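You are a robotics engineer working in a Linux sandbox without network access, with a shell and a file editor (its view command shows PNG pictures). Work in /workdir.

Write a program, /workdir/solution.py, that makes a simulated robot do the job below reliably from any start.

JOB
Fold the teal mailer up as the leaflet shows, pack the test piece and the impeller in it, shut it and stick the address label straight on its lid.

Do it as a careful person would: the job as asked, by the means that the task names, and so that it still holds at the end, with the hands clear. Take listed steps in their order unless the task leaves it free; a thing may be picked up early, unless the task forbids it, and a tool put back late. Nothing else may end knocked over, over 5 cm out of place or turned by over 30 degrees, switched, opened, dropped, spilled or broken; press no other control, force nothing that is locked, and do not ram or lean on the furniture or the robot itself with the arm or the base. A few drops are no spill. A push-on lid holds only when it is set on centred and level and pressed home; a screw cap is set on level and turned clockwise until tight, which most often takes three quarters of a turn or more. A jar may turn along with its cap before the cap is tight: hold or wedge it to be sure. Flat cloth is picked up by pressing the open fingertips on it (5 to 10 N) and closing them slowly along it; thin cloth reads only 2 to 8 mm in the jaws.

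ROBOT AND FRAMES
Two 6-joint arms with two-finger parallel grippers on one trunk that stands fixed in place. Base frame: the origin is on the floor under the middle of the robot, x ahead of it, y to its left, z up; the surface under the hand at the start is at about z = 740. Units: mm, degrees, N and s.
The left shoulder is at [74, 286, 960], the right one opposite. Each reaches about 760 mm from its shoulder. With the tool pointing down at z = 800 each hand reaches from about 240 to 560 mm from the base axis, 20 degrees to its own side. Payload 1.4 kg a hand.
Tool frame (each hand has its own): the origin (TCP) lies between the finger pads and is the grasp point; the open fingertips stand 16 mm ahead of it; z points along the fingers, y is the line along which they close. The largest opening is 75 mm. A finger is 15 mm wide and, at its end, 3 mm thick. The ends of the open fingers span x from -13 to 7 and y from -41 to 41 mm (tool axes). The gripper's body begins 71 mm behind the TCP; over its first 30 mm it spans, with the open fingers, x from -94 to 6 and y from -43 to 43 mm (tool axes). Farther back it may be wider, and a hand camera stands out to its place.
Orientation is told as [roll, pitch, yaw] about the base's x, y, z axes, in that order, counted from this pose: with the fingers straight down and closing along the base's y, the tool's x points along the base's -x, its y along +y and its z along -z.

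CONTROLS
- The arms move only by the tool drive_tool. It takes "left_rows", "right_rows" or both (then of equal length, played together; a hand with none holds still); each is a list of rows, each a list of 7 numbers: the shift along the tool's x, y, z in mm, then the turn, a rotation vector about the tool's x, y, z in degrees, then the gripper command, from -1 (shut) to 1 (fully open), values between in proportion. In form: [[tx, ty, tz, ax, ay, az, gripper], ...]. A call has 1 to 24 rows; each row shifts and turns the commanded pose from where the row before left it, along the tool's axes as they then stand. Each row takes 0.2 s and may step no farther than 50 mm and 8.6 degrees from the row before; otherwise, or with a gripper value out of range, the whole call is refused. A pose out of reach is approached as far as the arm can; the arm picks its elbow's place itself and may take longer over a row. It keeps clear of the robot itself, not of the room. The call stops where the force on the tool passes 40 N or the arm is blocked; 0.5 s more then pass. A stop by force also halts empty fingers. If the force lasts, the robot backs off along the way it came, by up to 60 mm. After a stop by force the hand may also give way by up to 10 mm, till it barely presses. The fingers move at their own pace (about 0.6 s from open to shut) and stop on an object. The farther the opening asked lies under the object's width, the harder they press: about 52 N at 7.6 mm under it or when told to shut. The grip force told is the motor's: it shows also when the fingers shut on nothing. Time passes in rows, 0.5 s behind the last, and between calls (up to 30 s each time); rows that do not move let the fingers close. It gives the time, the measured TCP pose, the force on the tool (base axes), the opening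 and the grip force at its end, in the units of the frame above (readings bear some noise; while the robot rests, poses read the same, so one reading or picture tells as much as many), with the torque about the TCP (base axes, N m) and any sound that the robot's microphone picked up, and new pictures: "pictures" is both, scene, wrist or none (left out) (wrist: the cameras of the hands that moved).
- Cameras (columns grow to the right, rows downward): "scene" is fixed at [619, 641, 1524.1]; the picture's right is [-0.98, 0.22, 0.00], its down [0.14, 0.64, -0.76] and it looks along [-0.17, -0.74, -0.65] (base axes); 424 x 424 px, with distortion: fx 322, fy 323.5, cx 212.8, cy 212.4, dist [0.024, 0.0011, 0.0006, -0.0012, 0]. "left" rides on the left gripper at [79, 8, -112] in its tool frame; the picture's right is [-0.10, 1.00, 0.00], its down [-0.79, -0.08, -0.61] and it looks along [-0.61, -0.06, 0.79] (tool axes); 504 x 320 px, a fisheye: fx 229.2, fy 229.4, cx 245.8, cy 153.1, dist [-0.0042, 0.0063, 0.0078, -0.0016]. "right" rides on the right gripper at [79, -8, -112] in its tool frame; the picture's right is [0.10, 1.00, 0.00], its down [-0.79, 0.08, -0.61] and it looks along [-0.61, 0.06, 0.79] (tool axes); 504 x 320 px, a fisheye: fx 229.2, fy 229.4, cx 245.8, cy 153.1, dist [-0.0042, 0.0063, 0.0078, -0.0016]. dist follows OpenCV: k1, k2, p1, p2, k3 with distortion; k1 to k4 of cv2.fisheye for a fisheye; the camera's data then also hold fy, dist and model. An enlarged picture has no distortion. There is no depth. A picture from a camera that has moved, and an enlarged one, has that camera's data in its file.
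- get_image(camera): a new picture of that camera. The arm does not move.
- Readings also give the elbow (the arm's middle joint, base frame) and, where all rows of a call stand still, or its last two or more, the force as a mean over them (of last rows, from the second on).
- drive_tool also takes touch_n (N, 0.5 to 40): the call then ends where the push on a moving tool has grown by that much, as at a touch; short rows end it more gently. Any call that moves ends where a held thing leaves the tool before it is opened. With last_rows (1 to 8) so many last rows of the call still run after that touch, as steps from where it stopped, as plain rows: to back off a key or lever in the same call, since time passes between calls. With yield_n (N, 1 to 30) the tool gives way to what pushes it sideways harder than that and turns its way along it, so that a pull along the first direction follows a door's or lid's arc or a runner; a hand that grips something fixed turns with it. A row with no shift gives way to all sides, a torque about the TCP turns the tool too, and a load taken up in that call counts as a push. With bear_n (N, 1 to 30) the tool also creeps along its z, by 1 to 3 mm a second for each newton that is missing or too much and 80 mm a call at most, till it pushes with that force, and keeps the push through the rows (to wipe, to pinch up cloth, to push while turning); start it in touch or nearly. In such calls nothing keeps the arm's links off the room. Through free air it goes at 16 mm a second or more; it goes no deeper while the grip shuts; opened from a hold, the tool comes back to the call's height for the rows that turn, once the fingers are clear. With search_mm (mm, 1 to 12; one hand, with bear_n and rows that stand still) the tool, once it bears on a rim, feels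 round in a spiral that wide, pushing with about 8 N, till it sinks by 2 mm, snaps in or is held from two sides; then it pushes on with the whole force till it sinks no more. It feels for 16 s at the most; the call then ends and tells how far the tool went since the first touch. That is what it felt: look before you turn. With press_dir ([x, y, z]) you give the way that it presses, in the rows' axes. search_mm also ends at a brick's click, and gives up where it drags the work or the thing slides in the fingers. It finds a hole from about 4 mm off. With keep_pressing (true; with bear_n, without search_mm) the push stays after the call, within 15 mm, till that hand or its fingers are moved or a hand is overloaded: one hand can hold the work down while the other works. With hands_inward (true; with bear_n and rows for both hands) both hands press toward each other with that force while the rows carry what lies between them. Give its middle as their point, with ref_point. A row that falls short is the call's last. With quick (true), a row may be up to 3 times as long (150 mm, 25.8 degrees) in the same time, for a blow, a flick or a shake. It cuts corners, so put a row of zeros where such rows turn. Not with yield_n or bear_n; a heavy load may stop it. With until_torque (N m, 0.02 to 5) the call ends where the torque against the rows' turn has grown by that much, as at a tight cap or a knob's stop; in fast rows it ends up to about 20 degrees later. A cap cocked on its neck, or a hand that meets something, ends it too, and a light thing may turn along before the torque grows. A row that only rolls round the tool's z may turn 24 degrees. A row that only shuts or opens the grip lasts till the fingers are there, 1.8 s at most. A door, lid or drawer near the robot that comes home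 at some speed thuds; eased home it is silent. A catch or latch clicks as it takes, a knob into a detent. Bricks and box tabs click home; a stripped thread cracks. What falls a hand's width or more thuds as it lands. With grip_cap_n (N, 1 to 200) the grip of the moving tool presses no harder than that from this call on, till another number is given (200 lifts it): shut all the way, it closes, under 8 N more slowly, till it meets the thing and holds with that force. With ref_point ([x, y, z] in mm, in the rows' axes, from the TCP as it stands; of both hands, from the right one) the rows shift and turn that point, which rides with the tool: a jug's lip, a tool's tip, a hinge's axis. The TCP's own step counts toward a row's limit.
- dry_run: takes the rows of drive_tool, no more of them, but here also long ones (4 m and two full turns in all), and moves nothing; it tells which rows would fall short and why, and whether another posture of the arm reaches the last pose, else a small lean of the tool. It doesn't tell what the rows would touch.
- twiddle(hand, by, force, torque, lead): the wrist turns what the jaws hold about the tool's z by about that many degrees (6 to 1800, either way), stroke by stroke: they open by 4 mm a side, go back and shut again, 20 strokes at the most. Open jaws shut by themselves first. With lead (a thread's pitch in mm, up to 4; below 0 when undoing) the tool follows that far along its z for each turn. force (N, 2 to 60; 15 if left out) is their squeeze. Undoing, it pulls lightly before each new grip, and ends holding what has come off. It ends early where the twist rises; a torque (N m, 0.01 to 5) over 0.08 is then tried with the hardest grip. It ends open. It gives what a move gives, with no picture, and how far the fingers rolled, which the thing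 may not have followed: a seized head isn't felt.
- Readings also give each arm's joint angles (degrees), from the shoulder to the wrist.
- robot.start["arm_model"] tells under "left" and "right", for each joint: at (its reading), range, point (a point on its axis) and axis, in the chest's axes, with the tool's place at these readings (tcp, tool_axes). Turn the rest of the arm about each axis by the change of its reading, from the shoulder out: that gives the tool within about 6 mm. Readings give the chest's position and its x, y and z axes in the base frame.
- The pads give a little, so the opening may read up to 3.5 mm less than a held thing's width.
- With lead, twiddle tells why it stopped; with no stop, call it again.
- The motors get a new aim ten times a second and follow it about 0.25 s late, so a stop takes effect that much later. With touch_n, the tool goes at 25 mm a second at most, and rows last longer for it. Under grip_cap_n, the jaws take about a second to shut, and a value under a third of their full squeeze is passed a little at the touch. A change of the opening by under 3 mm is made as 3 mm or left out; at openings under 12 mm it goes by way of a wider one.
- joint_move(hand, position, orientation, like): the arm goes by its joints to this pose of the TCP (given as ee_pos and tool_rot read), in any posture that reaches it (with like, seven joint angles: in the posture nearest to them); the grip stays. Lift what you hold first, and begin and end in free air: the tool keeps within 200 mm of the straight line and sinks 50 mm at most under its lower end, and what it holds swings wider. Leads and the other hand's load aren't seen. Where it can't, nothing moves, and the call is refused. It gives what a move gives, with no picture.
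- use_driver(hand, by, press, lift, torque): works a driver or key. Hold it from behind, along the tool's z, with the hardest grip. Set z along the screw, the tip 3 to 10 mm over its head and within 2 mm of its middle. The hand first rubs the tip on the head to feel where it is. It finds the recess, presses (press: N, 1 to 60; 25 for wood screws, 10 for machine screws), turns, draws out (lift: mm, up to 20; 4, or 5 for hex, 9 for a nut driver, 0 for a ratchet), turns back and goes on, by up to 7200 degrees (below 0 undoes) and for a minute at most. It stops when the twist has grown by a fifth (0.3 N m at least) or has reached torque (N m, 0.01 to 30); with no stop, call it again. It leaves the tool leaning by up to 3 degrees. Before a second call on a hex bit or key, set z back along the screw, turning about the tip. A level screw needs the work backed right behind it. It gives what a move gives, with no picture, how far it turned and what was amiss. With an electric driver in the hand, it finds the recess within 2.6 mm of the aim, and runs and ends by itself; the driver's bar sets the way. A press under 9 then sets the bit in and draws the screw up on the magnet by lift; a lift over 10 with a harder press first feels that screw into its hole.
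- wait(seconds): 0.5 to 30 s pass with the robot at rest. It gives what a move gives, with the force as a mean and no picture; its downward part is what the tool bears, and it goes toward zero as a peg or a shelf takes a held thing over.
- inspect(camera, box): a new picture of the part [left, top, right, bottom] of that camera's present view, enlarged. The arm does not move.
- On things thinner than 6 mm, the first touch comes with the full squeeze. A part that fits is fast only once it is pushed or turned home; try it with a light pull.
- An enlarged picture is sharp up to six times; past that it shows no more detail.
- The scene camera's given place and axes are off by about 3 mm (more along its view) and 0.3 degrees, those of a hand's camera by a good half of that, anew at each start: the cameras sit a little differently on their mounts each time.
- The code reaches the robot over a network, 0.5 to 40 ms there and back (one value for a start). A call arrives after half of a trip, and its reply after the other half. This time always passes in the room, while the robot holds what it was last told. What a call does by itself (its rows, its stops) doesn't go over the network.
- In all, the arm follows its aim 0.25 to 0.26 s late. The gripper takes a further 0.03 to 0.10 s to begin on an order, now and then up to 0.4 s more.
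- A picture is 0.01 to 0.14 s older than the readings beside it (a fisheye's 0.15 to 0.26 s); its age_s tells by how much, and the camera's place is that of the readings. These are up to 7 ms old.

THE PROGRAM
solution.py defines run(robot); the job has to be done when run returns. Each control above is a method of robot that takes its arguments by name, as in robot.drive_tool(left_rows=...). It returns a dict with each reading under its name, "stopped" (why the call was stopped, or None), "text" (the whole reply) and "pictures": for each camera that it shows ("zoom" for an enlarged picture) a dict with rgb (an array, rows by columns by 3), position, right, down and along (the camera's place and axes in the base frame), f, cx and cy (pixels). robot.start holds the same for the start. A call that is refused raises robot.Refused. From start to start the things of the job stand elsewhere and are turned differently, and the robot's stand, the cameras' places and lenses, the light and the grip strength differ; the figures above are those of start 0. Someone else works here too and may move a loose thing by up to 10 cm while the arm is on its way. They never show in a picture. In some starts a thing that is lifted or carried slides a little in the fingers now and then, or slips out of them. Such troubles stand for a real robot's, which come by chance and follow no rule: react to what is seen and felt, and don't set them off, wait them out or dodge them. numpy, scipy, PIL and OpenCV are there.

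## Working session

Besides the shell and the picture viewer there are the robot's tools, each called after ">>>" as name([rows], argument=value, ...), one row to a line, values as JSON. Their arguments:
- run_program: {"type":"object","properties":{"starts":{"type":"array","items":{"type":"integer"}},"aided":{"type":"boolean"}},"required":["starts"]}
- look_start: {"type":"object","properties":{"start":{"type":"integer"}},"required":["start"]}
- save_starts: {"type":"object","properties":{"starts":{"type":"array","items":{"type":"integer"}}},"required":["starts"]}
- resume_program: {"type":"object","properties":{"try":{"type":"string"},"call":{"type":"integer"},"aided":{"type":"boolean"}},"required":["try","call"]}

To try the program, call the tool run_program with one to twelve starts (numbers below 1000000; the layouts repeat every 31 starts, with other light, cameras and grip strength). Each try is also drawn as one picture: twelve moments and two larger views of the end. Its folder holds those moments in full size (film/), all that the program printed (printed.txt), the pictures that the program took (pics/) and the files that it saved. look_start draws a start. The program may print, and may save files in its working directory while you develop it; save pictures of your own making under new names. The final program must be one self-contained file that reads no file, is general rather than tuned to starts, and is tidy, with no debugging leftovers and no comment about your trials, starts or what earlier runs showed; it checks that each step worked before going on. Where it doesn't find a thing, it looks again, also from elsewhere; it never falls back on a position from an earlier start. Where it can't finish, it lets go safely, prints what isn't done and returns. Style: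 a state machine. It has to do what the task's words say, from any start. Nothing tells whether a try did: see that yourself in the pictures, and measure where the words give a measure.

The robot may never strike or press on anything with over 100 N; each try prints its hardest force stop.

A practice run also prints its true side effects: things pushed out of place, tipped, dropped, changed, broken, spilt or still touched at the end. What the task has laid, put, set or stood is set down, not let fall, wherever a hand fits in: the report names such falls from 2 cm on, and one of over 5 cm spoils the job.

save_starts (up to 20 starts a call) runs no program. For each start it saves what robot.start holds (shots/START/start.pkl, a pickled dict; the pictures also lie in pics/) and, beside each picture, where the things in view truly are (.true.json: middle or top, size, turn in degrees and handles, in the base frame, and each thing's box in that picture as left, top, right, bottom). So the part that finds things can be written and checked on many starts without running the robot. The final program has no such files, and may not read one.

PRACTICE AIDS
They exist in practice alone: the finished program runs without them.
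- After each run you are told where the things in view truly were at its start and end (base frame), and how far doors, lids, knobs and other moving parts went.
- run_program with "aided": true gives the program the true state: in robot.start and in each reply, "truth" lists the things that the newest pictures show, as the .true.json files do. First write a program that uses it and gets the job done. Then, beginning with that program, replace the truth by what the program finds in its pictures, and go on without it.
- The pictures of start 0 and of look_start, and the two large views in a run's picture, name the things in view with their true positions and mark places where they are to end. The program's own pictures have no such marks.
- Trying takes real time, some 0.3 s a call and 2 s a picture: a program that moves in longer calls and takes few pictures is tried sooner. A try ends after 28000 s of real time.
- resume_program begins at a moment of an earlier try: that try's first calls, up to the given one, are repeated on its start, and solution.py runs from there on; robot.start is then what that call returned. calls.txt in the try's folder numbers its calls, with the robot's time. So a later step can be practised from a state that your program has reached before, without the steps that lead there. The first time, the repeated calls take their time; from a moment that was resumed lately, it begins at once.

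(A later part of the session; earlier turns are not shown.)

```bash
cd /workdir && cat fin/h_job.py
```

```text
# ------------------------------------------------- the job: getting ready

PARTS = ('test piece', 'impeller')
PLACE = dict(x=8, y=8, yaw=4)
PRESS_SPOTS = [*itertools.product((-55, 0, 55), (-90, -20, 40, 100, 180, 255)), (-200, 0), (200, 0),
               *itertools.product((-115, 115), (-85, 0, 85, 180))]
SEARCH = {'left': [(420, 260), (290, 190), (560, 260), (420, 400), (420, 90), (280, 380), (600, 420), (600, 90),
                   (280, 20), (450, 540)],
          'right': [(400, -380), (280, -380), (520, -380), (420, -240), (400, -500), (280, -240), (560, -240)]}


class Preparing(Rig):
    """Calibrates, finds the things, and lays the flat mailer where both hands can work on it."""

    def __init__(self, robot):
        super().__init__(robot)
        self.last_seen, self.packed, self.edge, self.views = {}, set(), None, []

    @property
    def mailer(self):
        return self.things['mailer']

    @mailer.setter
    def mailer(self, mailer):
        self.things['mailer'] = mailer

    def suppose(self, **state):
        self.mailer = self.mailer.but(**state)

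    def aside(self, hand):
        """Take a hand to that resting place in which it hides less of the table from the scene camera."""
        arm, eye = self.arms[hand], self.scene['position']
        sights = np.array([unit([x, y, TABLE] - eye) for x in range(250, 651, 50) for y in range(-250, 301, 50)])

        def hidden(way):
            centres, radii = arm.balls(arm.joints(way), 0)
            return np.any(norm(np.cross(sights[:, None], centres - eye), axis=-1) < radii, 1).sum() // 8

        self.travel(hand, min((Way(np.array([x, y * SIDE[hand], z]), pointing(heading * SIDE[hand], 80, 180), 0)
                               for x, y, z, heading in ((320, 400, 970, 0), (200, 560, 940, 62))), key=hidden))

    def look(self, hand, target, heading, pitch, distance):
        self.face(hand, target, heading, pitch, distance)
        self.settle()
        return self.view(hand)

    def measure(self, sigma, *cameras, least=0.3):
        """Fit the mailer to new pictures; if it is not in place, it is looked for farther round."""
        self.settle()
        self.views = views = [self.view(camera, self.mailer.point(0, 30, 40)) for camera in cameras]
        mailer, _, seen = fit(self.mailer, views, sigma)
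        if seen < least + 0.2:
            moved = fit(self.mailer, views, dict(x=50, y=50, yaw=20))[0]
            mailer, _, seen = max((mailer, 0, seen), fit(moved, views, sigma), key=lambda result: result[2])
        if seen < least:
            raise Snag('the mailer is not as it should be')
        self.mailer = mailer

    def rather(self, *states):
        """Whether the last pictures agree better with one of those other states."""
        cost = overlap(self.mailer, self.views)
        return min(cost(self.mailer.but(**state)) for state in states) < cost(self.mailer)

    def reconsider(self, *groups):
        """Take from each group of states the one that agrees best with the last pictures, if it clearly does."""
        cost = overlap(self.mailer, self.views)
        for states in groups:
            best = min((self.mailer.but(**state) for state in states), key=cost)
            if cost(best) < cost(self.mailer) - 250:
                self.mailer = best

    def spot_blank(self):
        """Find the flat mailer, wherever it lies: with the scene camera, or else with that of a hand."""
        for hand in SIDE:
            self.aside(hand)
        for camera, y in (('scene', 0), ('left', 80), ('right', -80), ('left', 240)):
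            if camera == 'scene':
                view = self.view(camera)
            else:
                view = self.look(camera, np.array([450, y, TABLE]), -30 * SIDE[camera], 65, 470)
                self.aside(camera)
            blank, seen = find_blank(view)
            if seen > 0.65 and view.hidden[view.silhouette(blank) > 0].mean() < 0.55:
                return blank
        raise Snag('the flat mailer is not to be seen')

    def calibrate(self):
        self.things['feeder'] = Block((0, -900, 0), (900, -100, FEEDER_TOP))
        self.mailer, pictures = self.spot_blank(), {hand: [] for hand in SIDE}
        scene_view = self.view('scene', self.mailer.point(*BLANK_MIDDLE))
        for hand in SIDE:
            for way in calibration_ways(self, hand, self.mailer):
                with contextlib.suppress(Snag):
                    self.travel(hand, way)
                    self.settle()
                    pictures[hand].append((self.arms[hand].angles(), self.view(hand)))
            self.aside(hand)
        blank = self.spot_blank()
        if max(norm(blank.point(0, y, 0) - self.mailer.point(0, y, 0)) for y in (-120, 280)) > 8:
            raise Snag('the mailer was moved')
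        self.mailer, miss = calibrate(self, self.mailer, pictures, scene_view)
        if miss > 1.2:
            raise Snag('the pictures do not agree')
        self.spare = 20

    def seek(self, name, last=None):
        """Look at place after place; what is glimpsed counts once a close look finds it there again."""
        hand = 'right' if name == 'label' else 'left'
        finder = find_label if name == 'label' else functools.partial(find_part, name=name)
        for place in [last] * (last is not None) + [np.array([*xy, TABLE]) for xy in SEARCH[hand]]:
            found, sure = finder(self.look(hand, place, 0, 80, 350))
            for heading in (20, -20):
                if sure < 0.3:
                    break
                glimpsed = found
                found, sure = finder(self.look(hand, glimpsed.origin, heading, 82, 235))
                if sure > 0.5 and norm(found.origin - glimpsed.origin) < 15:
                    return found
        raise Snag(f'the {name} is not to be found')

    def find_feeder(self, last=None):
        self.things['label'] = label = self.seek('label', last)
        self.things['feeder'] = Block((-61, -22, -75), (61, 96, 1), label.origin, label['yaw'])
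        self.edge = max(label.point(x, y, 0)[1] for x in (-60, 60) for y in (-21, 95))

    def find_things(self):
        self.find_feeder()
        self.aside('right')
        for name in PARTS:
            self.part(name)

    def part(self, name):
        if name not in self.things:
            self.things[name] = self.seek(name, self.last_seen.get(name))
        return self.things[name]

    def creasing_place(self):
        return Mailer(x=415, y=np.clip(self.edge + 365, 110, 198), yaw=180)

    def folding_place(self):
        return Mailer(x=420, y=np.clip(self.edge + 325, 55, 182), yaw=-90)

    def packing_place(self):
        return Mailer(x=400, y=np.clip(self.edge + 265, 55, 122), yaw=-90)

    def turning_place(self):
        return np.array([465, max(self.edge + 300, 60), TABLE])

    def grips(self, name, pitches, rolls):
        """The ways in which the left hand can take a part, the best first."""
        part = self.part(name)
        headings = part.yaw + np.arange(0, 360, 90 if name == 'test piece' else 15)
        rated = []
        for heading, pitch, roll in itertools.product(headings, pitches, rolls):
            way = Way(part.origin + 5 * EZ, pointing(heading, pitch, roll), 75)
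            room = min(self.clearance('left', way, (name, 'mailer', 'table')), self.clearance('left', way.back(100, 75)) - 8)
            if room > 6:
                rated.append((min(room, 25) + 0.3 * min(self.arms['left'].ease(way), 30), way))
        return [way for _, way in sorted(rated, key=lambda entry: -entry[0])]

    def pick(self, name, way):
        """Take a part, if it still lies where it was seen."""
        arm = self.arms['left']
        self.travel('left', way.back(100, 75))
        self.last_seen[name] = self.things.pop(name).origin
        self.settle()
        part, sure = find_part(self.view('left'), name)
        if sure < 0.3 or norm(part.origin - self.last_seen[name]) > 22:
            raise Snag(f'the {name} is no longer there')
        self.go({'left': [way.back(25), way.back(8), way, *way.jaws(40), way.free(50 * EZ)]})
        if not 44 < arm.opening < 57:
            raise Snag(f'the {name} is not in the jaws')
        arm.load = np.array([[0, 0, 12, 30]])

    def put(self, name, approach, way, gap, retreat):
        """Set the part in the left hand down."""
        arm = self.arms['left']
        self.travel('left', approach[0])
        if arm.opening > 44:
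            self.go({'left': [*approach[1:], way.free(10 * EZ), way, way.but(force=-2 * EZ)]})
        if arm.opening < 44:
            raise Snag(f'the {name} has slipped out')
        arm.load = arm.load[:0]
        self.go({'left': [*way.jaws(gap), *retreat]})

    def in_the_way(self, place):
        return (norm(place - self.turning_place()) < 320 or place[1] < self.folding_place()['y'] + 300
                or place[0] < 545 and place[1] < self.creasing_place()['y'] + 330)

    def room_round(self, name, place):
        """The distance from a place on the table to the nearest thing but that part."""
        return min(thing.distance(place[None] + 10 * EZ)[0]
                   for other, thing in self.things.items() if other not in (name, 'table'))

    def parking_spot(self, name, pitch, roll):
        """A way point over bare table beyond the room that the folding needs, or None."""
        arm = self.arms['left']
        for x, y in sorted(itertools.product(range(370, 680, 30), range(350, 620, 30)),
                           key=lambda xy: xy[1] + 0.3 * abs(xy[0] - 560)):
            spot, heading = np.array([x, y, TABLE]), bearing('left', (x, y))
            ways = [Way(spot + 5 * EZ, pointing(heading + turn, pitch, roll), 75) for turn in (0, 90, -90, 180)]
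            ways = [way for way in ways if min(arm.ease(way), arm.ease(way.back(80)), arm.ease(way.free(50 * EZ))) > 6
                    and self.clearance('left', way, (name, 'mailer', 'table')) > 20]
            if (ways and not self.in_the_way(spot) and self.room_round(name, spot) > 75
                    and arm.ease(Way(spot + 40 * rot(EZ, heading) @ EX, pointing(heading, 62, 180))) > 6
                    and is_bare(self.look('left', spot, heading, 70, 280), spot)):
                return ways[0].free(), Part(spot, heading)

    def move_away(self, name):
        """Set a part down out of the way; tells whether it could be taken."""
        for pitch, roll in itertools.product((62, 76, 90, 50), (180, 0)):
            grips = self.grips(name, [pitch], [roll])
            spot = grips and self.parking_spot(name, pitch, roll)
            if spot:
                way, parked = spot
                self.pick(name, grips[0])
                self.put(name, [way.free(50 * EZ)], way, 75, [way.back(80)])
                self.things[name] = parked
                return True

    def drag(self, name):
        """Draw a part that the jaws cannot get round into the open, under the fingertips."""
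        place = self.part(name).origin
        goal = max((place + rot(EZ, heading) @ EX * 75 for heading in range(0, 360, 15)),
                   key=lambda spot: min(self.room_round(name, spot), 90) - 0.3 * norm(spot - [450, 350, TABLE]))
        for pitch, turn, roll in itertools.product((80, 62, 45, 38, 28, 100), (0, 40, -40, 80, -80), (180, 90, 270)):
            start, end = (Way(spot + 18 * EZ, pointing(bearing('left', place) + turn, pitch, roll), 0)
                          for spot in (place, goal))
            if min(self.clearance('left', way.free(up * EZ, 0), (name, 'easel'))
                   for way in (start, end) for up in (0, 45)) > 5:
                self.travel('left', start.free(45 * EZ, 0))
                self.last_seen[name] = goal
                del self.things[name]
                self.go({'left': [*(start.but(force=-push * EZ) for push in np.linspace(0, 4, 7)),
                                  end.but(force=2 * unit(goal - place) - 4 * EZ), end, end.free(45 * EZ)]}, step=7)
                return
        raise Snag(f'the {name} cannot be reached')

    def park(self):
        """Leave the loose parts out of the way, and where the left hand can take them for packing."""
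        loose = [name for name in PARTS if name not in self.packed]
        for _ in range(6):
            amiss = [name for name in loose if self.in_the_way(self.part(name).origin) or not self.grips(name, [62], [180])]
            if not amiss:
                return
            if not any(map(self.move_away, amiss)):
                self.drag(amiss[0])
        raise Snag('the parts cannot be moved out of the way')

    def slides(self, goal):
        """Rows of places along which the flat mailer may be slid next, the most useful first."""
        blank, middle = self.mailer, self.mailer.point(*BLANK_MIDDLE)
        turn = wrap(goal['yaw'] - blank['yaw'])
        moves = [(goal.point(*BLANK_MIDDLE) - middle, turn)] * int(abs(turn) < 40)
        moves += [(self.turning_place() - middle, np.clip(turn, -most, most)) for most in (80, 50, 25, 0)]
        moves += [(rot(EZ, heading) @ EX * 70, 0) for heading in (90, 60, 120, 30, 150)]
        things = [thing for name, thing in self.things.items() if name in ('easel', 'feeder', *PARTS)]
        for (shift, turn), share in itertools.product(moves, (1, 0.5)):
            places = []
            for part in np.linspace(0, share, 7):
                yaw = blank['yaw'] + part * turn
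                x, y, _ = middle + part * shift - rot(EZ, yaw) @ BLANK_MIDDLE
                places.append(blank.but(x=x, y=y, yaw=yaw))
            room = np.array([[thing.distance(rim_points(place, EZ * 2000)).min() for thing in things] for place in places])
            if norm(shift) + 3 * abs(turn) > 14 and np.all(room >= np.minimum(room[0] - 1, 25)):
                yield places

    def pressing(self, places):
        """Way points for the fingertips of both hands that lead the flat mailer along those places, or None."""
        options = {hand: [] for hand in SIDE}
        for (hand, arm), spot in itertools.product(self.arms.items(), PRESS_SPOTS):
            tips = np.array([place.point(*spot, 3) for place in places])
            outward = np.diff(tips, axis=0) @ rot(EZ, bearing(hand, tips[3])) @ EX
            # A leaning fingertip digs in when it is pushed forward.
            for R in [pointing(10 * SIDE[hand], 89, 180), pointing(bearing(hand, tips[3]), 68, 180)][:1 + (outward.max() < 2)]:
                ways = [Way(tip, R, 0) for tip in tips]
                if all(way.tip[0] > 325 and min(arm.ease(way), arm.ease(way.free(35 * EZ))) > 8 and arm.joints(way)[2] > 42
                       and self.clearance(hand, way, ('mailer', 'table', OTHER[hand])) > 15 for way in ways[::2]):
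                    options[hand].append(ways)
                    break
        pairs = [(min(norm(a.tip - b.tip) for a, b in zip(*pair)), dict(zip(SIDE, pair)))
                 for pair in itertools.product(*options.values())]
        for span, stroke in sorted(pairs, key=lambda pair: abs(pair[0] - 300)):
            if span > 160 and all(self.apart(left=a, right=b) > 25 for a, b in zip(*stroke.values())):
                return stroke

    def gather(self, ways):
        """Bring both hands to their way points, in whichever order leaves them a free way."""
        if self.apart(left=ways['left'], right=self.arms['right'].way) < 35:
            self.aside('right')
        try:
            for hand in SIDE:
                self.travel(hand, ways[hand])
        except Snag:
            self.aside('left')
            for hand in reversed(SIDE):
                self.travel(hand, ways[hand])

    def lay_out(self):
        """Slide and turn the flat mailer under the fingertips till its front wall is at the left hand."""
        if self.mailer['back'] > 30:
            return
        goal = self.creasing_place()
        for _ in range(12):
            self.face('left', self.mailer.point(*BLANK_MIDDLE), -40, 75, 340)
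            try:
                self.measure(dict(x=20, y=20, yaw=10), 'left', 'scene', least=0.65)
            except Snag:
                self.mailer = self.spot_blank()
                continue
            if norm(self.mailer.origin - goal.origin) < 16 and abs(wrap(self.mailer['yaw'] - goal['yaw'])) < 6:
                return
            places, stroke = next((found for places in self.slides(goal) for found in [(places, self.pressing(places))]
                                   if found[1]), (None, None))
            if not stroke:
                break
            self.gather({hand: ways[0].free(35 * EZ, 0) for hand, ways in stroke.items()})
            paths = {}
            for hand, ways in stroke.items():
                moves = np.gradient([way.tip for way in ways], axis=0)
                pulls = 3.5 * moves / np.maximum(norm(moves, axis=1, keepdims=True), 4) - 5 * EZ
                paths[hand] = [ways[0].free(6 * EZ), ways[0], ways[0].but(force=-5 * EZ),
                               *(way.but(force=pull) for way, pull in zip(ways, pulls)),
                               ways[-1].but(force=-5 * EZ), ways[-1], ways[-1].free(35 * EZ)]
            self.go(paths, step=12)
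            self.mailer = places[-1]
        raise Snag('the flat mailer cannot be brought to its place')

    def let_go(self, *hands):
        """Ease off, set down what is carried, open the jaws and draw those hands back."""
        for hand, arm in zip(hands, map(self.arms.get, hands)):
            here = Way(*arm.pose(), at=NOUGHT)
            with contextlib.suppress(Snag):
                if len(arm.load) and arm.opening > 44:
                    here = here.free(EZ * min(TABLE + 22 - here.p[2], 0))
                    self.go({hand: [here]}, touch_n=12)
            arm.load, here = arm.load[:0], Way(*arm.pose(), at=NOUGHT)
            with contextlib.suppress(Snag):
                self.go({hand: [here, *here.jaws(min(arm.opening + 22, 75))]}, grip_cap_n=200)
        for hand, arm in zip(hands, map(self.arms.get, hands)):
            for way in (arm.way.back(70), arm.way.back(35), arm.way.free(50 * EZ), arm.way.free(40 * (EX + EZ))):
                with contextlib.suppress(Snag):
                    self.go({hand: [way]})
                    break
```

```bash
cd /workdir && cat fin/d_mot.py
```

```text
# ------------------------------------------------------------------ motion

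STIFFNESS = np.array([80, 80, 80, 10, 10, 10.0])            # N m per radian
FRICTION = np.array([0.25, 0.85, 0.55, 0.6, 0.6, 0.36])     # how far a moving joint trails its aim
PLAY = np.array([0.15, 0.05, 0, 0.03, 0.05, 0.03])
FLEX = np.array([0.15, 0.06, 0.1, 0.06, 0.075, 0.09])       # share of a joint's give that its motor misses
GAZE = unit([-0.28, 0, 1])                                  # middle of a hand camera's free view, in tool axes


class Way:
    """Where the tool's point 'at' is to be, with the opening of the jaws and the load to exert there."""

    def __init__(self, tip, R, gap=None, force=NOUGHT, at=(1, 0, 16), torque=NOUGHT):
        self.tip, self.R, self.gap, self.force, self.at, self.torque = tip, R, gap, force, np.array(at), torque
        self.p = tip - R @ at

    def but(self, shift=0, **changes):
        kept = dict(tip=self.tip + shift, R=self.R, force=self.force, at=self.at, torque=self.torque)
        return Way(**{**kept, **changes})

    def free(self, shift=0, gap=None):
        return Way(self.tip + shift, self.R, gap, at=self.at)

    def back(self, distance, gap=None):
        return self.free(-distance * self.R[:, 2], gap)

    def jaws(self, gap, rows=3):
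        """Stay here while the jaws go to that opening."""
        return [self.but(gap=gap)] * rows

    def toward(self, goal, share):
        start = self.p + self.R @ goal.at
        return Way(start + (goal.tip - start) * share,
                   self.R @ from_vector(to_vector(self.R.T @ goal.R) * share), at=goal.at)

    def wrench(self):
        return np.r_[self.force, np.cross(self.R @ self.at, self.force) / 1000 + self.torque]


def finger(R, direction, gap):
    """The tip of the finger that lies toward that direction, in tool axes."""
    return 1, np.sign(np.dot(R[:, 1], direction)) * gap / 2, 16


class Arm:
    """One arm's readings, its last command, and a model of its soft joints."""

    def __init__(self, name, start):
        self.name, self.error, self.slip = name, np.zeros(18), np.zeros(6)
        self.read(start)
        self.command, self.gap, self.load = self.reading, min(self.opening, 75), np.zeros((0, 4))
        self.halt()
        picture, (p, R) = start['pictures'][name], self.reading
        self.eye, self.eye_axes = (picture['position'] - p) @ R, R.T @ camera_axes(picture)

    def read(self, reply):
        turn = Rotation.from_euler('xyz', reply[self.name + '_tool_rot'], degrees=True).as_matrix()
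        self.reading = np.array(reply[self.name + '_ee_pos']), turn * [-1, 1, -1]
        self.opening = reply[self.name + '_finger_gap']

    def halt(self):
        """Stay here, with no push."""
        self.way, self.step = Way(*self.pose(), at=NOUGHT), (self.angles(), np.zeros(6), self.gap)

    def strain(self):
        """The motors' angles, and how far they fall short of their aim beyond friction."""
        q = inverse(self.name, *self.reading)
        return q, inverse(self.name, *self.command) - q - FRICTION * self.slip

    def angles(self):
        q, short = self.strain()
        return q - PLAY * self.slip - FLEX * short

    def pose(self):
        return true_pose(self.name, self.angles(), self.error)

    def tip(self):
        p, R = self.pose()
        return p + R @ self.way.at

    def camera(self, q, error):
        p, R = true_pose(self.name, q, error)
        turn = R @ from_vector(error[15:])
        return p + R @ error[12:15] + turn @ self.eye, turn @ self.eye_axes

    def tip_jacobian(self):
        J = jacobian(self.name, self.strain()[0])
        return J[:3] + np.cross(J[3:].T, self.reading[1] @ self.way.at / 1000).T

    def push(self):
        """The force that the fingertip exerts."""
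        return np.linalg.lstsq(self.tip_jacobian().T / (STIFFNESS * np.radians(FRICTION))[:, None],
                               self.strain()[1] / FRICTION, rcond=None)[0]

    def give(self, direction):
        """By how many mm the fingertip yields to each newton along that direction."""
        return 1000 * np.sum((direction @ self.tip_jacobian()) ** 2 * (1 + FLEX) / STIFFNESS)

    def ease(self, way):
        return margin(true_inverse(self.name, way.p, way.R, self.error))

    def joints(self, way):
        """Joint angles for a way point; near a limit of the wrist the tool leans and its tip stays."""
        R = way.R
        for _ in range(8):
            q = true_inverse(self.name, way.tip - R @ way.at, R, self.error)
            if q is None or margin(q) > 3:
                break
            R = true_pose(self.name, np.clip(q, JOINT_LOW + 4, JOINT_HIGH - 4), self.error)[1]
        if margin(q) < 0.5 or norm(to_vector(R.T @ way.R)) > 20:
            raise Snag(f'the {self.name} hand cannot reach {way.tip.round()}')
        return q

    def balls(self, q, gap):
        """Centres and radii of the arm and of what it carries."""
        centres, radii = bulk(self.name, q, gap, self.error)
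        if len(self.load):
            p, R = true_pose(self.name, q, self.error)
            return np.vstack([centres, self.load[:, :3] @ R.T + p]), np.r_[radii, self.load[:, 3]]
        return centres, radii

    def rows(self, steps):
        """Rows that lead the joints through (angles, wrench, gap) steps, allowing for friction and give."""
        rows, before = [], self.angles_wanted
        for q, wrench, gap in steps:
            self.slip = np.clip(self.slip + (q - before) / 0.15, -1, 1)
            lead = np.degrees(jacobian(self.name, q).T @ wrench / STIFFNESS) * (1 + FLEX)
            aim = np.clip(q + (FRICTION + PLAY) * self.slip + lead, JOINT_LOW + 0.5, JOINT_HIGH - 0.5)
            (p, R), (next_p, next_R) = self.command, chain(self.name, aim)[:2]
            shift, turn = (next_p - p) @ R, to_vector(R.T @ next_R)
            share = 1 / max(1, norm(shift) / 49.9, norm(turn) / 8.55)
            rows.append([*map(float, np.r_[shift, turn] * share), float(gap / 37.5 - 1)])
            self.command, before = (p + R @ shift * share, R @ from_vector(turn * share)), q
        self.angles_wanted, self.step = before, steps[-1]
        return rows


class Rig:
    """Moves both arms and takes pictures; things holds what the arms have to keep clear of."""

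    def __init__(self, robot):
        self.robot, self.arms = robot, {hand: Arm(hand, robot.start) for hand in SIDE}
        self.scene = {key: value for key, value in robot.start['pictures']['scene'].items() if key != 'rgb'}
        self.scene_error, self.things, self.spare, self.heard = np.zeros(6), dict(ROOM), 45, ''
        self.chance = np.random.default_rng(0)

    def call(self, name, **arguments):
        try:
            reply = getattr(self.robot, name)(**arguments)
        except self.robot.Refused as refusal:
            raise Snag(f'{name} was refused: {refusal}')
        if 'left_ee_pos' in reply:
            for arm in self.arms.values():
                arm.read(reply)
        self.heard += str(reply.get('heard', ''))
        return reply

    def wait(self, seconds):
        self.call('wait', seconds=seconds)

    def settle(self):
        """Wait till the arms have stopped swinging."""
        for _ in range(6):
            before = [arm.reading[0] for arm in self.arms.values()]
            self.wait(0.5)
            if max(norm(arm.reading[0] - p) for arm, p in zip(self.arms.values(), before)) < 1:
                break

    def regain(self):
        """A stop leaves both commands unknown; a touch felt at rest sets that of the idle arm to its reading."""
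        self.wait(0.5)
        for hand, arm in self.arms.items():
            creep = [0, 0, -0.3, 0, 0, 0, arm.step[2] / 37.5 - 1]
            self.call('drive_tool', touch_n=0.5, **{hand + '_rows': [creep] * 20})
        for arm in self.arms.values():
            arm.command, arm.slip = arm.reading, np.zeros(6)
            arm.angles_wanted = arm.angles()

    def play(self, steps, **options):
        """Drive the hands through their steps. Card that springs out of the jaws stops a call, but does no harm."""
        done, count = 0, len(next(iter(steps.values())))
        while done < count:
            reply = self.call('drive_tool', **options, **{
                hand + '_rows': self.arms[hand].rows(steps[hand][done:done + 24]) for hand in steps})
            trouble = reply['stopped'] or ' '.join(str(reply[key]) for key in reply if 'reach' in key)
            if not trouble:
                done += 24
                continue
            done = min(done + int([*re.findall(r'row (\d+)', trouble), 1][0]), count) - 1
            for hand in steps:
                self.arms[hand].step = steps[hand][done]
            self.regain()
            if 'left the tool' not in trouble:
                for arm in map(self.arms.get, steps):
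                    arm.gap = arm.step[2]
                    arm.halt()
                raise Snag(trouble.split(' (the readings')[0])
            for hand, arm in self.arms.items():
                if hand not in steps and arm.step[1].any():
                    self.play({hand: [arm.step] * 2})

    def go(self, paths, step=20, turn=5, **options):
        """Move each hand straight from way point to way point; the hands pass theirs together."""
        ways = {hand: self.arms[hand].way for hand in paths}
        gaps = {hand: self.arms[hand].gap for hand in paths}
        steps = {hand: [] for hand in paths}
        for i in range(max(map(len, paths.values()))):
            legs = {hand: (ways[hand], path[min(i, len(path) - 1)]) for hand, path in paths.items()}
            count = int(0.99 + max(max(0.1, norm(b.p - a.p) / step, norm(to_vector(a.R.T @ b.R)) / turn
                                       + norm(b.force - a.force) / 5 + norm(b.torque - a.torque))
                                   for a, b in legs.values()))
            for hand, (a, b) in legs.items():
                ways[hand], gaps[hand] = b, gaps[hand] if b.gap is None else b.gap
                steps[hand] += [(self.arms[hand].joints(a.toward(b, share)),
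                                 a.wrench() * (1 - share) + b.wrench() * share, gaps[hand])
                                for share in np.arange(1, count + 1) / count]
        for hand in paths:
            arm = self.arms[hand]
            arm.angles_wanted, arm.way, arm.gap = arm.joints(arm.way), ways[hand], gaps[hand]
        self.play(steps, **options)

    def press_on(self, hand, direction, goal, limit):
        """Raise the push along direction, up to limit, till the fingertip has come as far as goal."""
        arm = self.arms[hand]
        for _ in range(3):
            short, push = direction @ (goal - arm.tip()), direction @ arm.way.force
            if short < 0.7 or push > limit - 0.5:
                break
            more = min(1.2 * short / arm.give(direction), limit - push)
            self.go({hand: [arm.way.but(force=arm.way.force + more * direction)]})

    def clearances(self, hand, postures, gap, ignore=()):
        """For each posture, the distance to the nearest thing; also the centres of the arm's balls."""
        arm, other = self.arms[hand], self.arms[OTHER[hand]]
        centres, radii = (np.array(v) for v in zip(*(arm.balls(q, gap) for q in postures)))
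        points, (others, sizes) = centres.reshape(-1, 3), other.balls(other.angles(), other.gap)
        nearest = np.min([thing.distance(points) for name, thing in self.things.items() if name not in ignore], 0)
        if other.name not in ignore:
            nearest = np.minimum(nearest, (cdist(points, others) - sizes).min(1))
        return (nearest.reshape(radii.shape) - radii)[:, 8:].min(1), centres

    def clearance(self, hand, way, ignore=()):
        """The room round a hand at that way point; below 0 if it is blocked or out of reach."""
        arm = self.arms[hand]
        if arm.ease(way) < 3:
            return -99
        return self.clearances(hand, [arm.joints(way)], arm.gap if way.gap is None else way.gap, ignore)[0][0]

    def apart(self, **ways):
        """The room between the arms with the hands at those way points."""
        (a, size_a), (b, size_b) = (arm.balls(arm.joints(ways[hand]), 0) for hand, arm in self.arms.items())
        return np.min(cdist(a, b) - size_a[:, None] - size_b)

    def route(self, hand, start, goal, gap):
        """Postures, a row apart, that lead from start to goal clear of everything."""
        ends, places = self.clearances(hand, [start, goal], gap)
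        best, best_slack = None, -np.inf
        for attempt in range(120):
            size = attempt ** 0.5
            detour = size * (self.chance.normal(size=(2, 6)) * [2, 2, 2, 3, 3, 3] + [0, -2.5, -1.5, 2, 0, 0])
            corners = [start, *np.clip([start, goal] + detour, JOINT_LOW + 5, JOINT_HIGH - 5), goal]
            postures = []
            for a, b in zip(corners, corners[1:]) if attempt else [(start, goal)]:
                poses = [chain(hand, q) for q in np.linspace(a, b, 5)]
                rows = max(abs(b - a).max() / 8, *(4 * max(norm(v[0] - u[0]) / 45, norm(to_vector(u[1].T @ v[1])) / 7.5)
                                                   for u, v in zip(poses, poses[1:])))
                paces = np.convolve(np.ones(int(rows) + 1), np.ones(3))
                postures += list(a + np.outer(np.cumsum(paces) / paces.sum(), b - a))
            room, centres = self.clearances(hand, postures, gap)
            away = norm(centres[:, None] - places, axis=-1)[..., -32:].mean(-1)
            slack = np.min(room - np.minimum(self.spare, (ends - 1 + 0.15 * away).min(1)))
            if slack > best_slack:
                best, best_slack = postures, slack
            if slack >= 0:
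                break
        if best_slack < -0.6 * self.spare:
            raise Snag(f'the {hand} arm finds no free way')
        return best

    def travel(self, hand, way):
        """Go to a way point through free air."""
        arm = self.arms[hand]
        start, gap = arm.joints(arm.way), arm.gap if way.gap is None else way.gap
        postures = self.route(hand, start, arm.joints(way), max(gap, arm.gap))
        arm.angles_wanted, arm.way, arm.gap = start, way, gap
        self.play({hand: [(q, np.zeros(6), gap) for q in postures]})
        if norm(arm.tip() - way.tip) > 18:
            self.settle()
        if norm(arm.tip() - way.tip) > 18:
            self.regain()
            self.go({name: [each.way.but()] for name, each in self.arms.items()})

    def viewing(self, hand, target, R, distance):
        """The way point from which the hand's camera has target in the middle of its free view."""
        return Way(target - distance * R @ GAZE, R, 0, at=self.arms[hand].eye)

    def face(self, hand, target, heading, pitch, distance):
        """Bring an empty hand's camera to look at target, as nearly along heading and pitch as it can."""
        arm, wanted = self.arms[hand], pointing(heading, pitch, 0)[:, 2]
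        here, options = arm.angles(), []
        for turn, tilt, roll, far in itertools.product(
                range(-75, 76, 15), range(-30, 31, 15), range(0, 360, 45), (distance, distance + 70)):
            way = self.viewing(hand, target, pointing(heading + turn, pitch + tilt, roll), far)
            q = true_inverse(hand, way.p, way.R, arm.error)
            if margin(q) > 6:
                cost = 60 * norm(way.R @ GAZE - wanted) + 0.1 * abs(q - here).max() + 0.15 * far
                options.append((cost, len(options), way))
        for _, _, way in sorted(options):
            if self.clearance(hand, way) > self.spare + 10:
                return self.travel(hand, way)
        raise Snag(f'the {hand} camera finds no place to look from')

    def scene_camera(self, picture, error):
        return picture['position'] + error[:3], from_vector(error[3:]) @ camera_axes(picture)

    def view(self, camera, target=None, radius=290):
        """A new picture; that of the scene camera is enlarged round target, if one is given."""
        if target is None or camera != 'scene':
            picture = self.call('get_image', camera=camera)['pictures'][camera]
        else:
            p = (target - self.scene['position']) @ camera_axes(self.scene)
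            half = np.clip(self.scene['f'] * radius / p[2], 36, 211)
            centre = np.clip(project(self.scene, p), half, 2 * self.scene['cx'] - half - 4)
            box = np.r_[centre - half, centre + half].astype(int).tolist()
            picture = self.call('inspect', camera='scene', box=box)['pictures']['zoom']
        own = self.arms.get(camera)
        view = View(picture, *(own.camera(own.angles(), own.error) if own else
                               self.scene_camera(picture, self.scene_error)))
        for arm in self.arms.values():
            view.hide_gripper(*arm.pose(), arm.opening, 3)
            if arm is not own:
                centres, radii = arm.balls(arm.angles(), arm.opening)
                view.hide_balls(centres[:80], radii[:80])
        return view
```

```bash
cd /workdir && cat fin/i_crease.py fin/k_lid.py
```

```text
# ------------------------------------------- the job: front and back wall

GRIP_X = 30


def front_grip(m, angle, down=0, torque=0, reared=0, force=NOUGHT, depth=22, under=0):
    """The left hand holding the front wall at angle to the table, with the floor reared about the back crease."""
    (c, s), (cr, sr) = cs(angle), cs(reared)
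    tip = m.point(GRIP_X, 56.5 - 113 * cr - depth * c + under * s, 1.5 + 113 * sr + depth * s + under * c)
    return Way(tip, pointing(m['yaw'] + 90, angle, 90), force=m.axes @ force - down * EZ, torque=-torque * m.axes[:, 0])


def back_pin(m):
    """The right hand's fingertips on the flat back wall."""
    return Way(m.point(GRIP_X, 90, 3), pointing(m['yaw'] - 100, 42, -90))


class Creasing(Preparing):
    """Bends the front and the back wall till they stay up."""

    def holds(self, hand):
        return 1 < self.arms[hand].opening < 16

    def holds_card(self, hand, what):
        if not 1 < self.arms[hand].opening < 9:
            raise Snag(f'the {what} is not in the {hand} jaws')

    def rear_up(self):
        """With the back wall pinned, a finger pushes on the front edge and carries it up."""
        m, R = self.mailer, pointing(self.mailer['yaw'] + 90, 85, 90)
        pin = back_pin(m)

        def at(y, z, along=0, up=0):
            return Way(m.point(GRIP_X, y, z), R, 40, m.axes @ [0, along, up], finger(R, -m.axes[:, 1], 40))

        self.travel('left', at(-135, 60))
        self.travel('right', pin.free(70 * EZ, 0))
        self.go({'right': [pin.free(10 * EZ), pin, pin.but(force=-14 * EZ)],
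                 'left': [at(-127, 8), at(-126, 0), at(-126, 0, 0, -3)]})
        self.go({'left': [at(-120, 0, 3, -3), at(-120, 0, 6, -3)]}, step=3)
        path = []
        for angle in (2, 5, 10, 15, 20, 25, 30, 35, 40):
            (c, s), lift = cs(angle), 0.3 + crease_moment(angle, 182) / 0.177
            path.append(at(56.5 - 175 * c, 175 * s, 5 * c + lift * s, lift * c - 5 * s))
        self.go({'left': [*path, at(-125, 175 * s), at(-150, 175 * s)]}, step=15)

    def rear_floor(self):
        """Take the reared front wall, bend the back crease with it, and bring the floor down again."""
        m, R = self.mailer, pointing(self.mailer['yaw'] + 90, 25, 90)
        under = [Way(m.point(GRIP_X, y, z), R, 50, at=finger(R, -EZ, 50))
                 for y, z in ((-150, 70), (-135, 12), (-110, 15), (-75, 30))]
        self.go({'left': under}, turn=8)
        self.go({'left': [front_grip(m, 27, reared=12, under=16).but(gap=0), front_grip(m, 27, reared=12, under=6),
                          *front_grip(m, 27, reared=14).jaws(0)]})
        self.holds_card('left', 'front wall')

        def reared(angle, push):
            c, s = cs(angle)
            return front_grip(m, angle + 10, 0, 0.1, angle, (0, push * s + 0.1 * angle * c, push * c - 0.1 * angle * s))

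        self.go({'left': [reared(angle, (crease_moment(angle, 182) - 0.1) / 0.113) for angle in range(20, 91, 10)]})
        self.wait(2)
        self.go({'left': [reared(70, 2), reared(50, 0).free()]})
        pin = back_pin(m)
        self.go({'right': [pin, pin.free(30 * EZ), Way(m.point(GRIP_X, 345, 130), pin.R)]}, step=40)
        self.go({'left': [front_grip(m, 42, reared=25)]})
        self.suppose(back=50)

    def take_front(self):
        """The left hand takes the front wall; one that has been bent before stands high enough for that."""
        m = self.mailer
        if m['back'] < 30:
            self.rear_up()
            self.rear_floor()
        else:
            angle = max(m['front'], 27)
            path = [front_grip(m, angle, depth=depth, under=depth * np.radians(m['front'] - angle))
                    for depth in (115, 75, 45, 22)]
            self.travel('left', path[0].free(30 * EZ, 20))
            self.go({'left': [*path, *path[-1].jaws(0)]})
        self.go({'left': [front_grip(m, 35, 3), front_grip(m, 35, 10, 0.15)]})
        self.holds_card('left', 'front wall')
        self.suppose(front=35)

    def bend_back(self, most):
        """Push the back wall over to that angle while the left hand holds the front wall."""
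        m = self.mailer

        def at(angle, pitch, more=0):
            c, s = cs(angle)
            push = min(crease_moment(angle, 182), 0.0065 * max(0, angle - 45)) * 850 / 54 + more
            return Way(m.point(GRIP_X, 56.5 + 54 * c + 4 * s, 1.5 + 54 * s - 4 * c), pointing(m['yaw'] - 90, pitch, -90),
                       0, m.axes @ [0, -push * s, push * c])

        path = [at(angle, pitch) for angle, pitch in ((45, 18), (60, 18), (75, 18), (90, 18), (105, 22), (120, 32),
                                                      (135, 46))] + [at(most, most - 90, 8)]
        self.travel('right', path[0].free(m.axes @ [0, 150, 90], 0))
        self.go({'right': [path[0].free(m.axes @ [0, 12, 4])]}, step=30)
        self.go({'right': path, 'left': [front_grip(m, 35, 12, 0.15, force=-0.3 * EY * (way.force @ m.axes))
                                         for way in path]}, step=10)
        slid = (self.arms['left'].tip() - front_grip(m, 35).tip) @ m.axes[:, 1] * m.axes[:, 1]
        self.press_on('right', unit(path[-1].force), path[-1].tip + slid, 28)
        self.wait(5)
        self.go({'right': [path[-2], at(110, 30).free(), at(80, 25).free(), at(80, 25).free(m.axes @ [0, 60, 30])],
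                 'left': [front_grip(m, 35, 8)]}, step=15)
        self.suppose(back=88, **{'back ear' + sign: -32 for sign in SIGN.values()})

    def crease_back(self):
        for most in (150, 155, 158):
            self.face('right', self.mailer.point(0, 60, 50), 50, 45, 330)
            self.measure(dict(PLACE, back=10, lid=3, flap=3, front=4), 'right', 'left', 'scene')
            if self.mailer['back'] > 76:
                return
            self.bend_back(most)
        raise Snag('the back wall does not stay up')

    def bring_round(self):
        """Bend the front wall, and turn the mailer by it till the lid is at the far side."""
        m, goal = self.mailer, self.folding_place()
        self.aside('right')
        self.go({'left': [front_grip(m, angle, 6, 0.7 * crease_moment(angle, 182)) for angle in range(45, 96, 10)]})
        self.wait(1)
        shift, turn = goal.origin + [25, -25, 0] - m.origin, wrap(goal['yaw'] - 22 - m['yaw'])
        places = [m.but(x=m['x'] + share * shift[0], y=m['y'] + share * shift[1], yaw=m['yaw'] + share * turn, front=52)
                  for share in np.linspace(0, 1, 7)]
        self.go({'left': [front_grip(place, 62, 3, 0.05) for place in places]}, turn=7)
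        self.holds_card('left', 'front wall')
        self.mailer, way = places[-1], front_grip(places[-1], 52)
        self.go({'left': [way, *way.jaws(40, 2), way.back(70)]})


# ------------------------------------------ the job: packing and shutting

LID_TOP = 66


def contents(view, m):
    """The parts that are seen in the open mailer, each with its place along the mailer's x."""
    xs, ys = np.arange(-84, 85, 3.0), np.arange(-54, 55, 3.0)
    pixels = view.pixels(np.array([[m.point(x, y, 16) for y in ys] for x in xs]))
    red, blue = (view.sample(view.rgb[..., c], pixels) + 5 for c in (0, 2))
    other, warm = view.sample(view.evidence('teal'), pixels) < -0.5, red > 1.3 * blue
    found = {}
    for name, mark in zip(PARTS, (other & ~warm, other & warm)):
        share = cv2.filter2D(mark.astype('f4'), -1, ring(0, 27, 3), borderType=cv2.BORDER_CONSTANT)
        if share.max() > 0.4:
            found[name] = xs[np.argmax(share.max(1))]
    return found


def lid_edge(m, side, x, inward=0, gap=None, force=NOUGHT, outer=0):
    """A hand with its jaws across that side of the lid; outer is the distance to the fingertip that is meant."""
    (R, t), (c, s) = m.frames()['lid'], cs(np.interp(x, (62, 95), (20 - 12 * side, 33)))
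    axes = frame([-side * c, -s, 0], [side * s, -c, 0])
    return Way(R @ [side * x, 176, 1.5 + inward] + t, R @ axes, gap, R @ force,
               (1, np.sign(axes[2, 1]) * outer, 16))


def over_corner(m, lid, lean=15):
    """Tool axes for the left hand astride the corner between lid and flap."""
    return m.aimed(-1, 0, 123 - lid, -90) @ rot(EY, -lean)


def corner_grip(m, lid, gap=None, force=NOUGHT):
    R, t = m.but(lid=lid).frames()['lid']
    return Way(R @ [0, 229, 1.5] + t + 31 * over_corner(m, lid, 0)[:, 2], over_corner(m, lid), gap, m.axes @ force)


class Packing(Folding):
    """Puts the parts in, turns the wings and the flap in, and shuts the lid."""

    def bring_near(self):
        """The right hand moves the folded mailer to where it is packed."""
        goal = self.packing_place()
        self.aside('left')
        self.go({'right': [side_grip(self.mailer, 1, 1), side_grip(goal, 1, 1)]}, step=15)
        self.suppose(x=goal['x'], y=goal['y'], yaw=goal['yaw'])
        self.release('right')

    def look_in(self):
        m = self.mailer
        self.face('left', m.point(0, 0, 30), m['yaw'] + 80, 72, 300)
        self.measure(dict(PLACE, lid=4, flap=4), 'left', 'scene')
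        return contents(self.views[0], self.mailer)

    def pack(self, name):
        self.aside('right')
        inside = self.look_in()
        if name not in inside:
            self.put_in(name, inside)
            if name not in self.look_in():
                raise Snag(f'the {name} is not in the mailer')
        self.packed.add(name)

    def put_in(self, name, inside):
        if not self.grips(name, [62], [180]):
            self.park()
        self.pick(name, self.grips(name, [62], [180])[0])
        m, x = self.mailer, 28
        for other in inside.values():
            x = np.clip(other - np.copysign(61, other), -45, 45)
        way = Way(m.point(x, -6, 8), m.aimed(-1, 0, 62, 180))
        above = [way.free(m.axes @ shift) for shift in ((0, -34, 92), (0, -6, 62))]
        self.put(name, above, way, 60, above[::-1])

    def fold_wing(self, side):
        """While the other hand holds the lid, one finger turns the wing in; then the jaws press it flat."""
        m, hand, holder = self.mailer, HAND[side], HAND[-side]
        hold = self.arms[holder].way.free()

        def at(angle, gap=58, radius=42):
            (c, s), push = cs(angle), crease_moment(angle, 101) * 850 / radius
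            return lid_edge(m, side, 82.2 + radius * c + 4 * s, radius * s - 4 * c, gap,
                            (-side * push * s, 0, push * max(c, 0)), gap / 2 + 1.5)

        start = lid_edge(m, side, 157, -20, 58, outer=30.5)
        if self.arms[hand].opening < 10 and norm(self.arms[hand].tip() - lid_edge(m, side, 60).tip) < 20:
            self.go({hand: [*self.arms[hand].way.jaws(24, 2), lid_edge(m, side, 95), lid_edge(m, side, 155),
                            lid_edge(m, side, 155, -20, outer=13.5), start]})
        else:
            self.travel(hand, start)
        path = [at(angle) for angle in (-22, 0, 22, 45, 68, 90, 105)]
        self.go({hand: path, holder: [hold.but(force=-way.force) for way in path]}, step=14)
        self.go({hand: [at(120, 48), at(135, 40), lid_edge(m, side, 57, 10, 28), lid_edge(m, side, 59, 5, 16),
                        *lid_edge(m, side, 60, 1.5).jaws(0, 4)], holder: [hold]}, step=14)
        if not 3.5 < self.arms[hand].opening < 12:
            raise Snag(f'the {hand} wing is not in the jaws')
        self.suppose(**{'wing' + SIGN[side]: 175})

    def fold_wings(self):
        self.survey(-1, lid=4, flap=4, **{'wing' + sign: 5 for sign in SIGN.values()})
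        m = self.mailer
        if m['lid'] > 80:
            return 'turn',
        if m['wing+'] < 25:
            self.travel('right', lid_edge(m, 1, 160, gap=44))
            self.go({'right': [lid_edge(m, 1, 95), lid_edge(m, 1, 60), *lid_edge(m, 1, 60).jaws(0)]})
            self.holds_card('right', 'lid')
        else:
            self.take_wall(-1)
            self.fold_wing(1)
            self.release('left')
        self.fold_wing(-1)
        self.fold_wing(1)
        self.go({'left': [*self.arms['left'].way.jaws(24, 2), lid_edge(m, -1, 90, 2), lid_edge(m, -1, 140, 15)]})
        self.suppose(**{'wing-': 100})

    def fold_flap(self):
        """With the lid half down, one finger turns the flap in and the jaws take the corner."""
        m, right = self.mailer, self.arms['right']
        self.go({'right': [lid_edge(m.but(lid=lid), 1, 60, 1.5) for lid in np.linspace(m['lid'], 42, 4)[1:]]})
        self.suppose(lid=42)
        self.survey(-1, lid=4, flap=4)
        m, hold = self.mailer, right.way

        def at(angle):
            (R, t), axes = m.but(flap=angle).frames()['flap'], over_corner(m, m['lid'])
            push = 0, np.interp(angle, (30, 60), (0.8, 0)), np.interp(angle, (0, 15, 95), (0, 3.6, 5))
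            return Way(R @ [0, 273, -2] + t, axes, 68, R @ push, finger(axes, -m.axes[:, 1], 71))

        path = [at(angle) for angle in np.linspace(m['flap'], 95, 8)]
        self.travel('left', path[0].free(45 * EZ, 68))
        self.go({'left': [path[0].free(10 * EZ)]})
        self.go({'left': path, 'right': [hold.but(force=-way.force * [1, 1, 0]) for way in path]}, step=12)
        if norm(self.arms['left'].tip() - path[-1].tip) > 18:
            raise Snag('the flap does not turn in')
        self.go({'left': [corner_grip(m, m['lid'], 54, (0, 2, -2))], 'right': [right.way.but(force=0.3 * right.way.force)]})
        self.go({'left': corner_grip(m, m['lid'], force=-EZ).jaws(30, 6)}, grip_cap_n=15)
        if not 33 < self.arms['left'].opening < 50:
            raise Snag('the corner of the lid is not in the jaws')
        self.go({'right': [hold, *hold.jaws(22, 2), lid_edge(m, 1, 95, 2), lid_edge(m, 1, 135, 5)]})
        self.suppose(flap=100, **{'wing+': 100})

    def shut(self):
        """Lead the flap in behind the front wall, and press the lid down."""
        m = self.mailer

        def at(lid, gap, push=3):
            (R, t), axes = m.but(lid=lid).frames()['lid'], over_corner(m, 64)
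            return Way(R @ [0, 192, 0] + t, axes, gap, push * R[:, 2], finger(axes, m.axes[:, 1], gap))

        self.go({'left': [corner_grip(m, lid, force=-2 * EZ) for lid in (50, 57, 64)]})
        self.go({'left': [at(65, 44), at(66, 52), at(68, 60), at(70, 66)]}, grip_cap_n=200)
        self.go({'left': [at(78, 66, 4), at(86, 66, 5), at(90, 66, 6), at(90, 66, 10)]})
        down = self.arms['left'].tip()[2] < TABLE + LID_TOP + 3
        self.go({'left': [at(90, 66, 0), at(90, 66, 0).free(60 * EZ)]})
        self.suppose(lid=90, flap=90, **{'wing' + sign: 90 for sign in SIGN.values()})
        self.survey(-1)
        if not down or self.rather(dict(lid=54, flap=16), dict(lid=70, flap=100)):
            raise Snag('the lid has not gone home')
```

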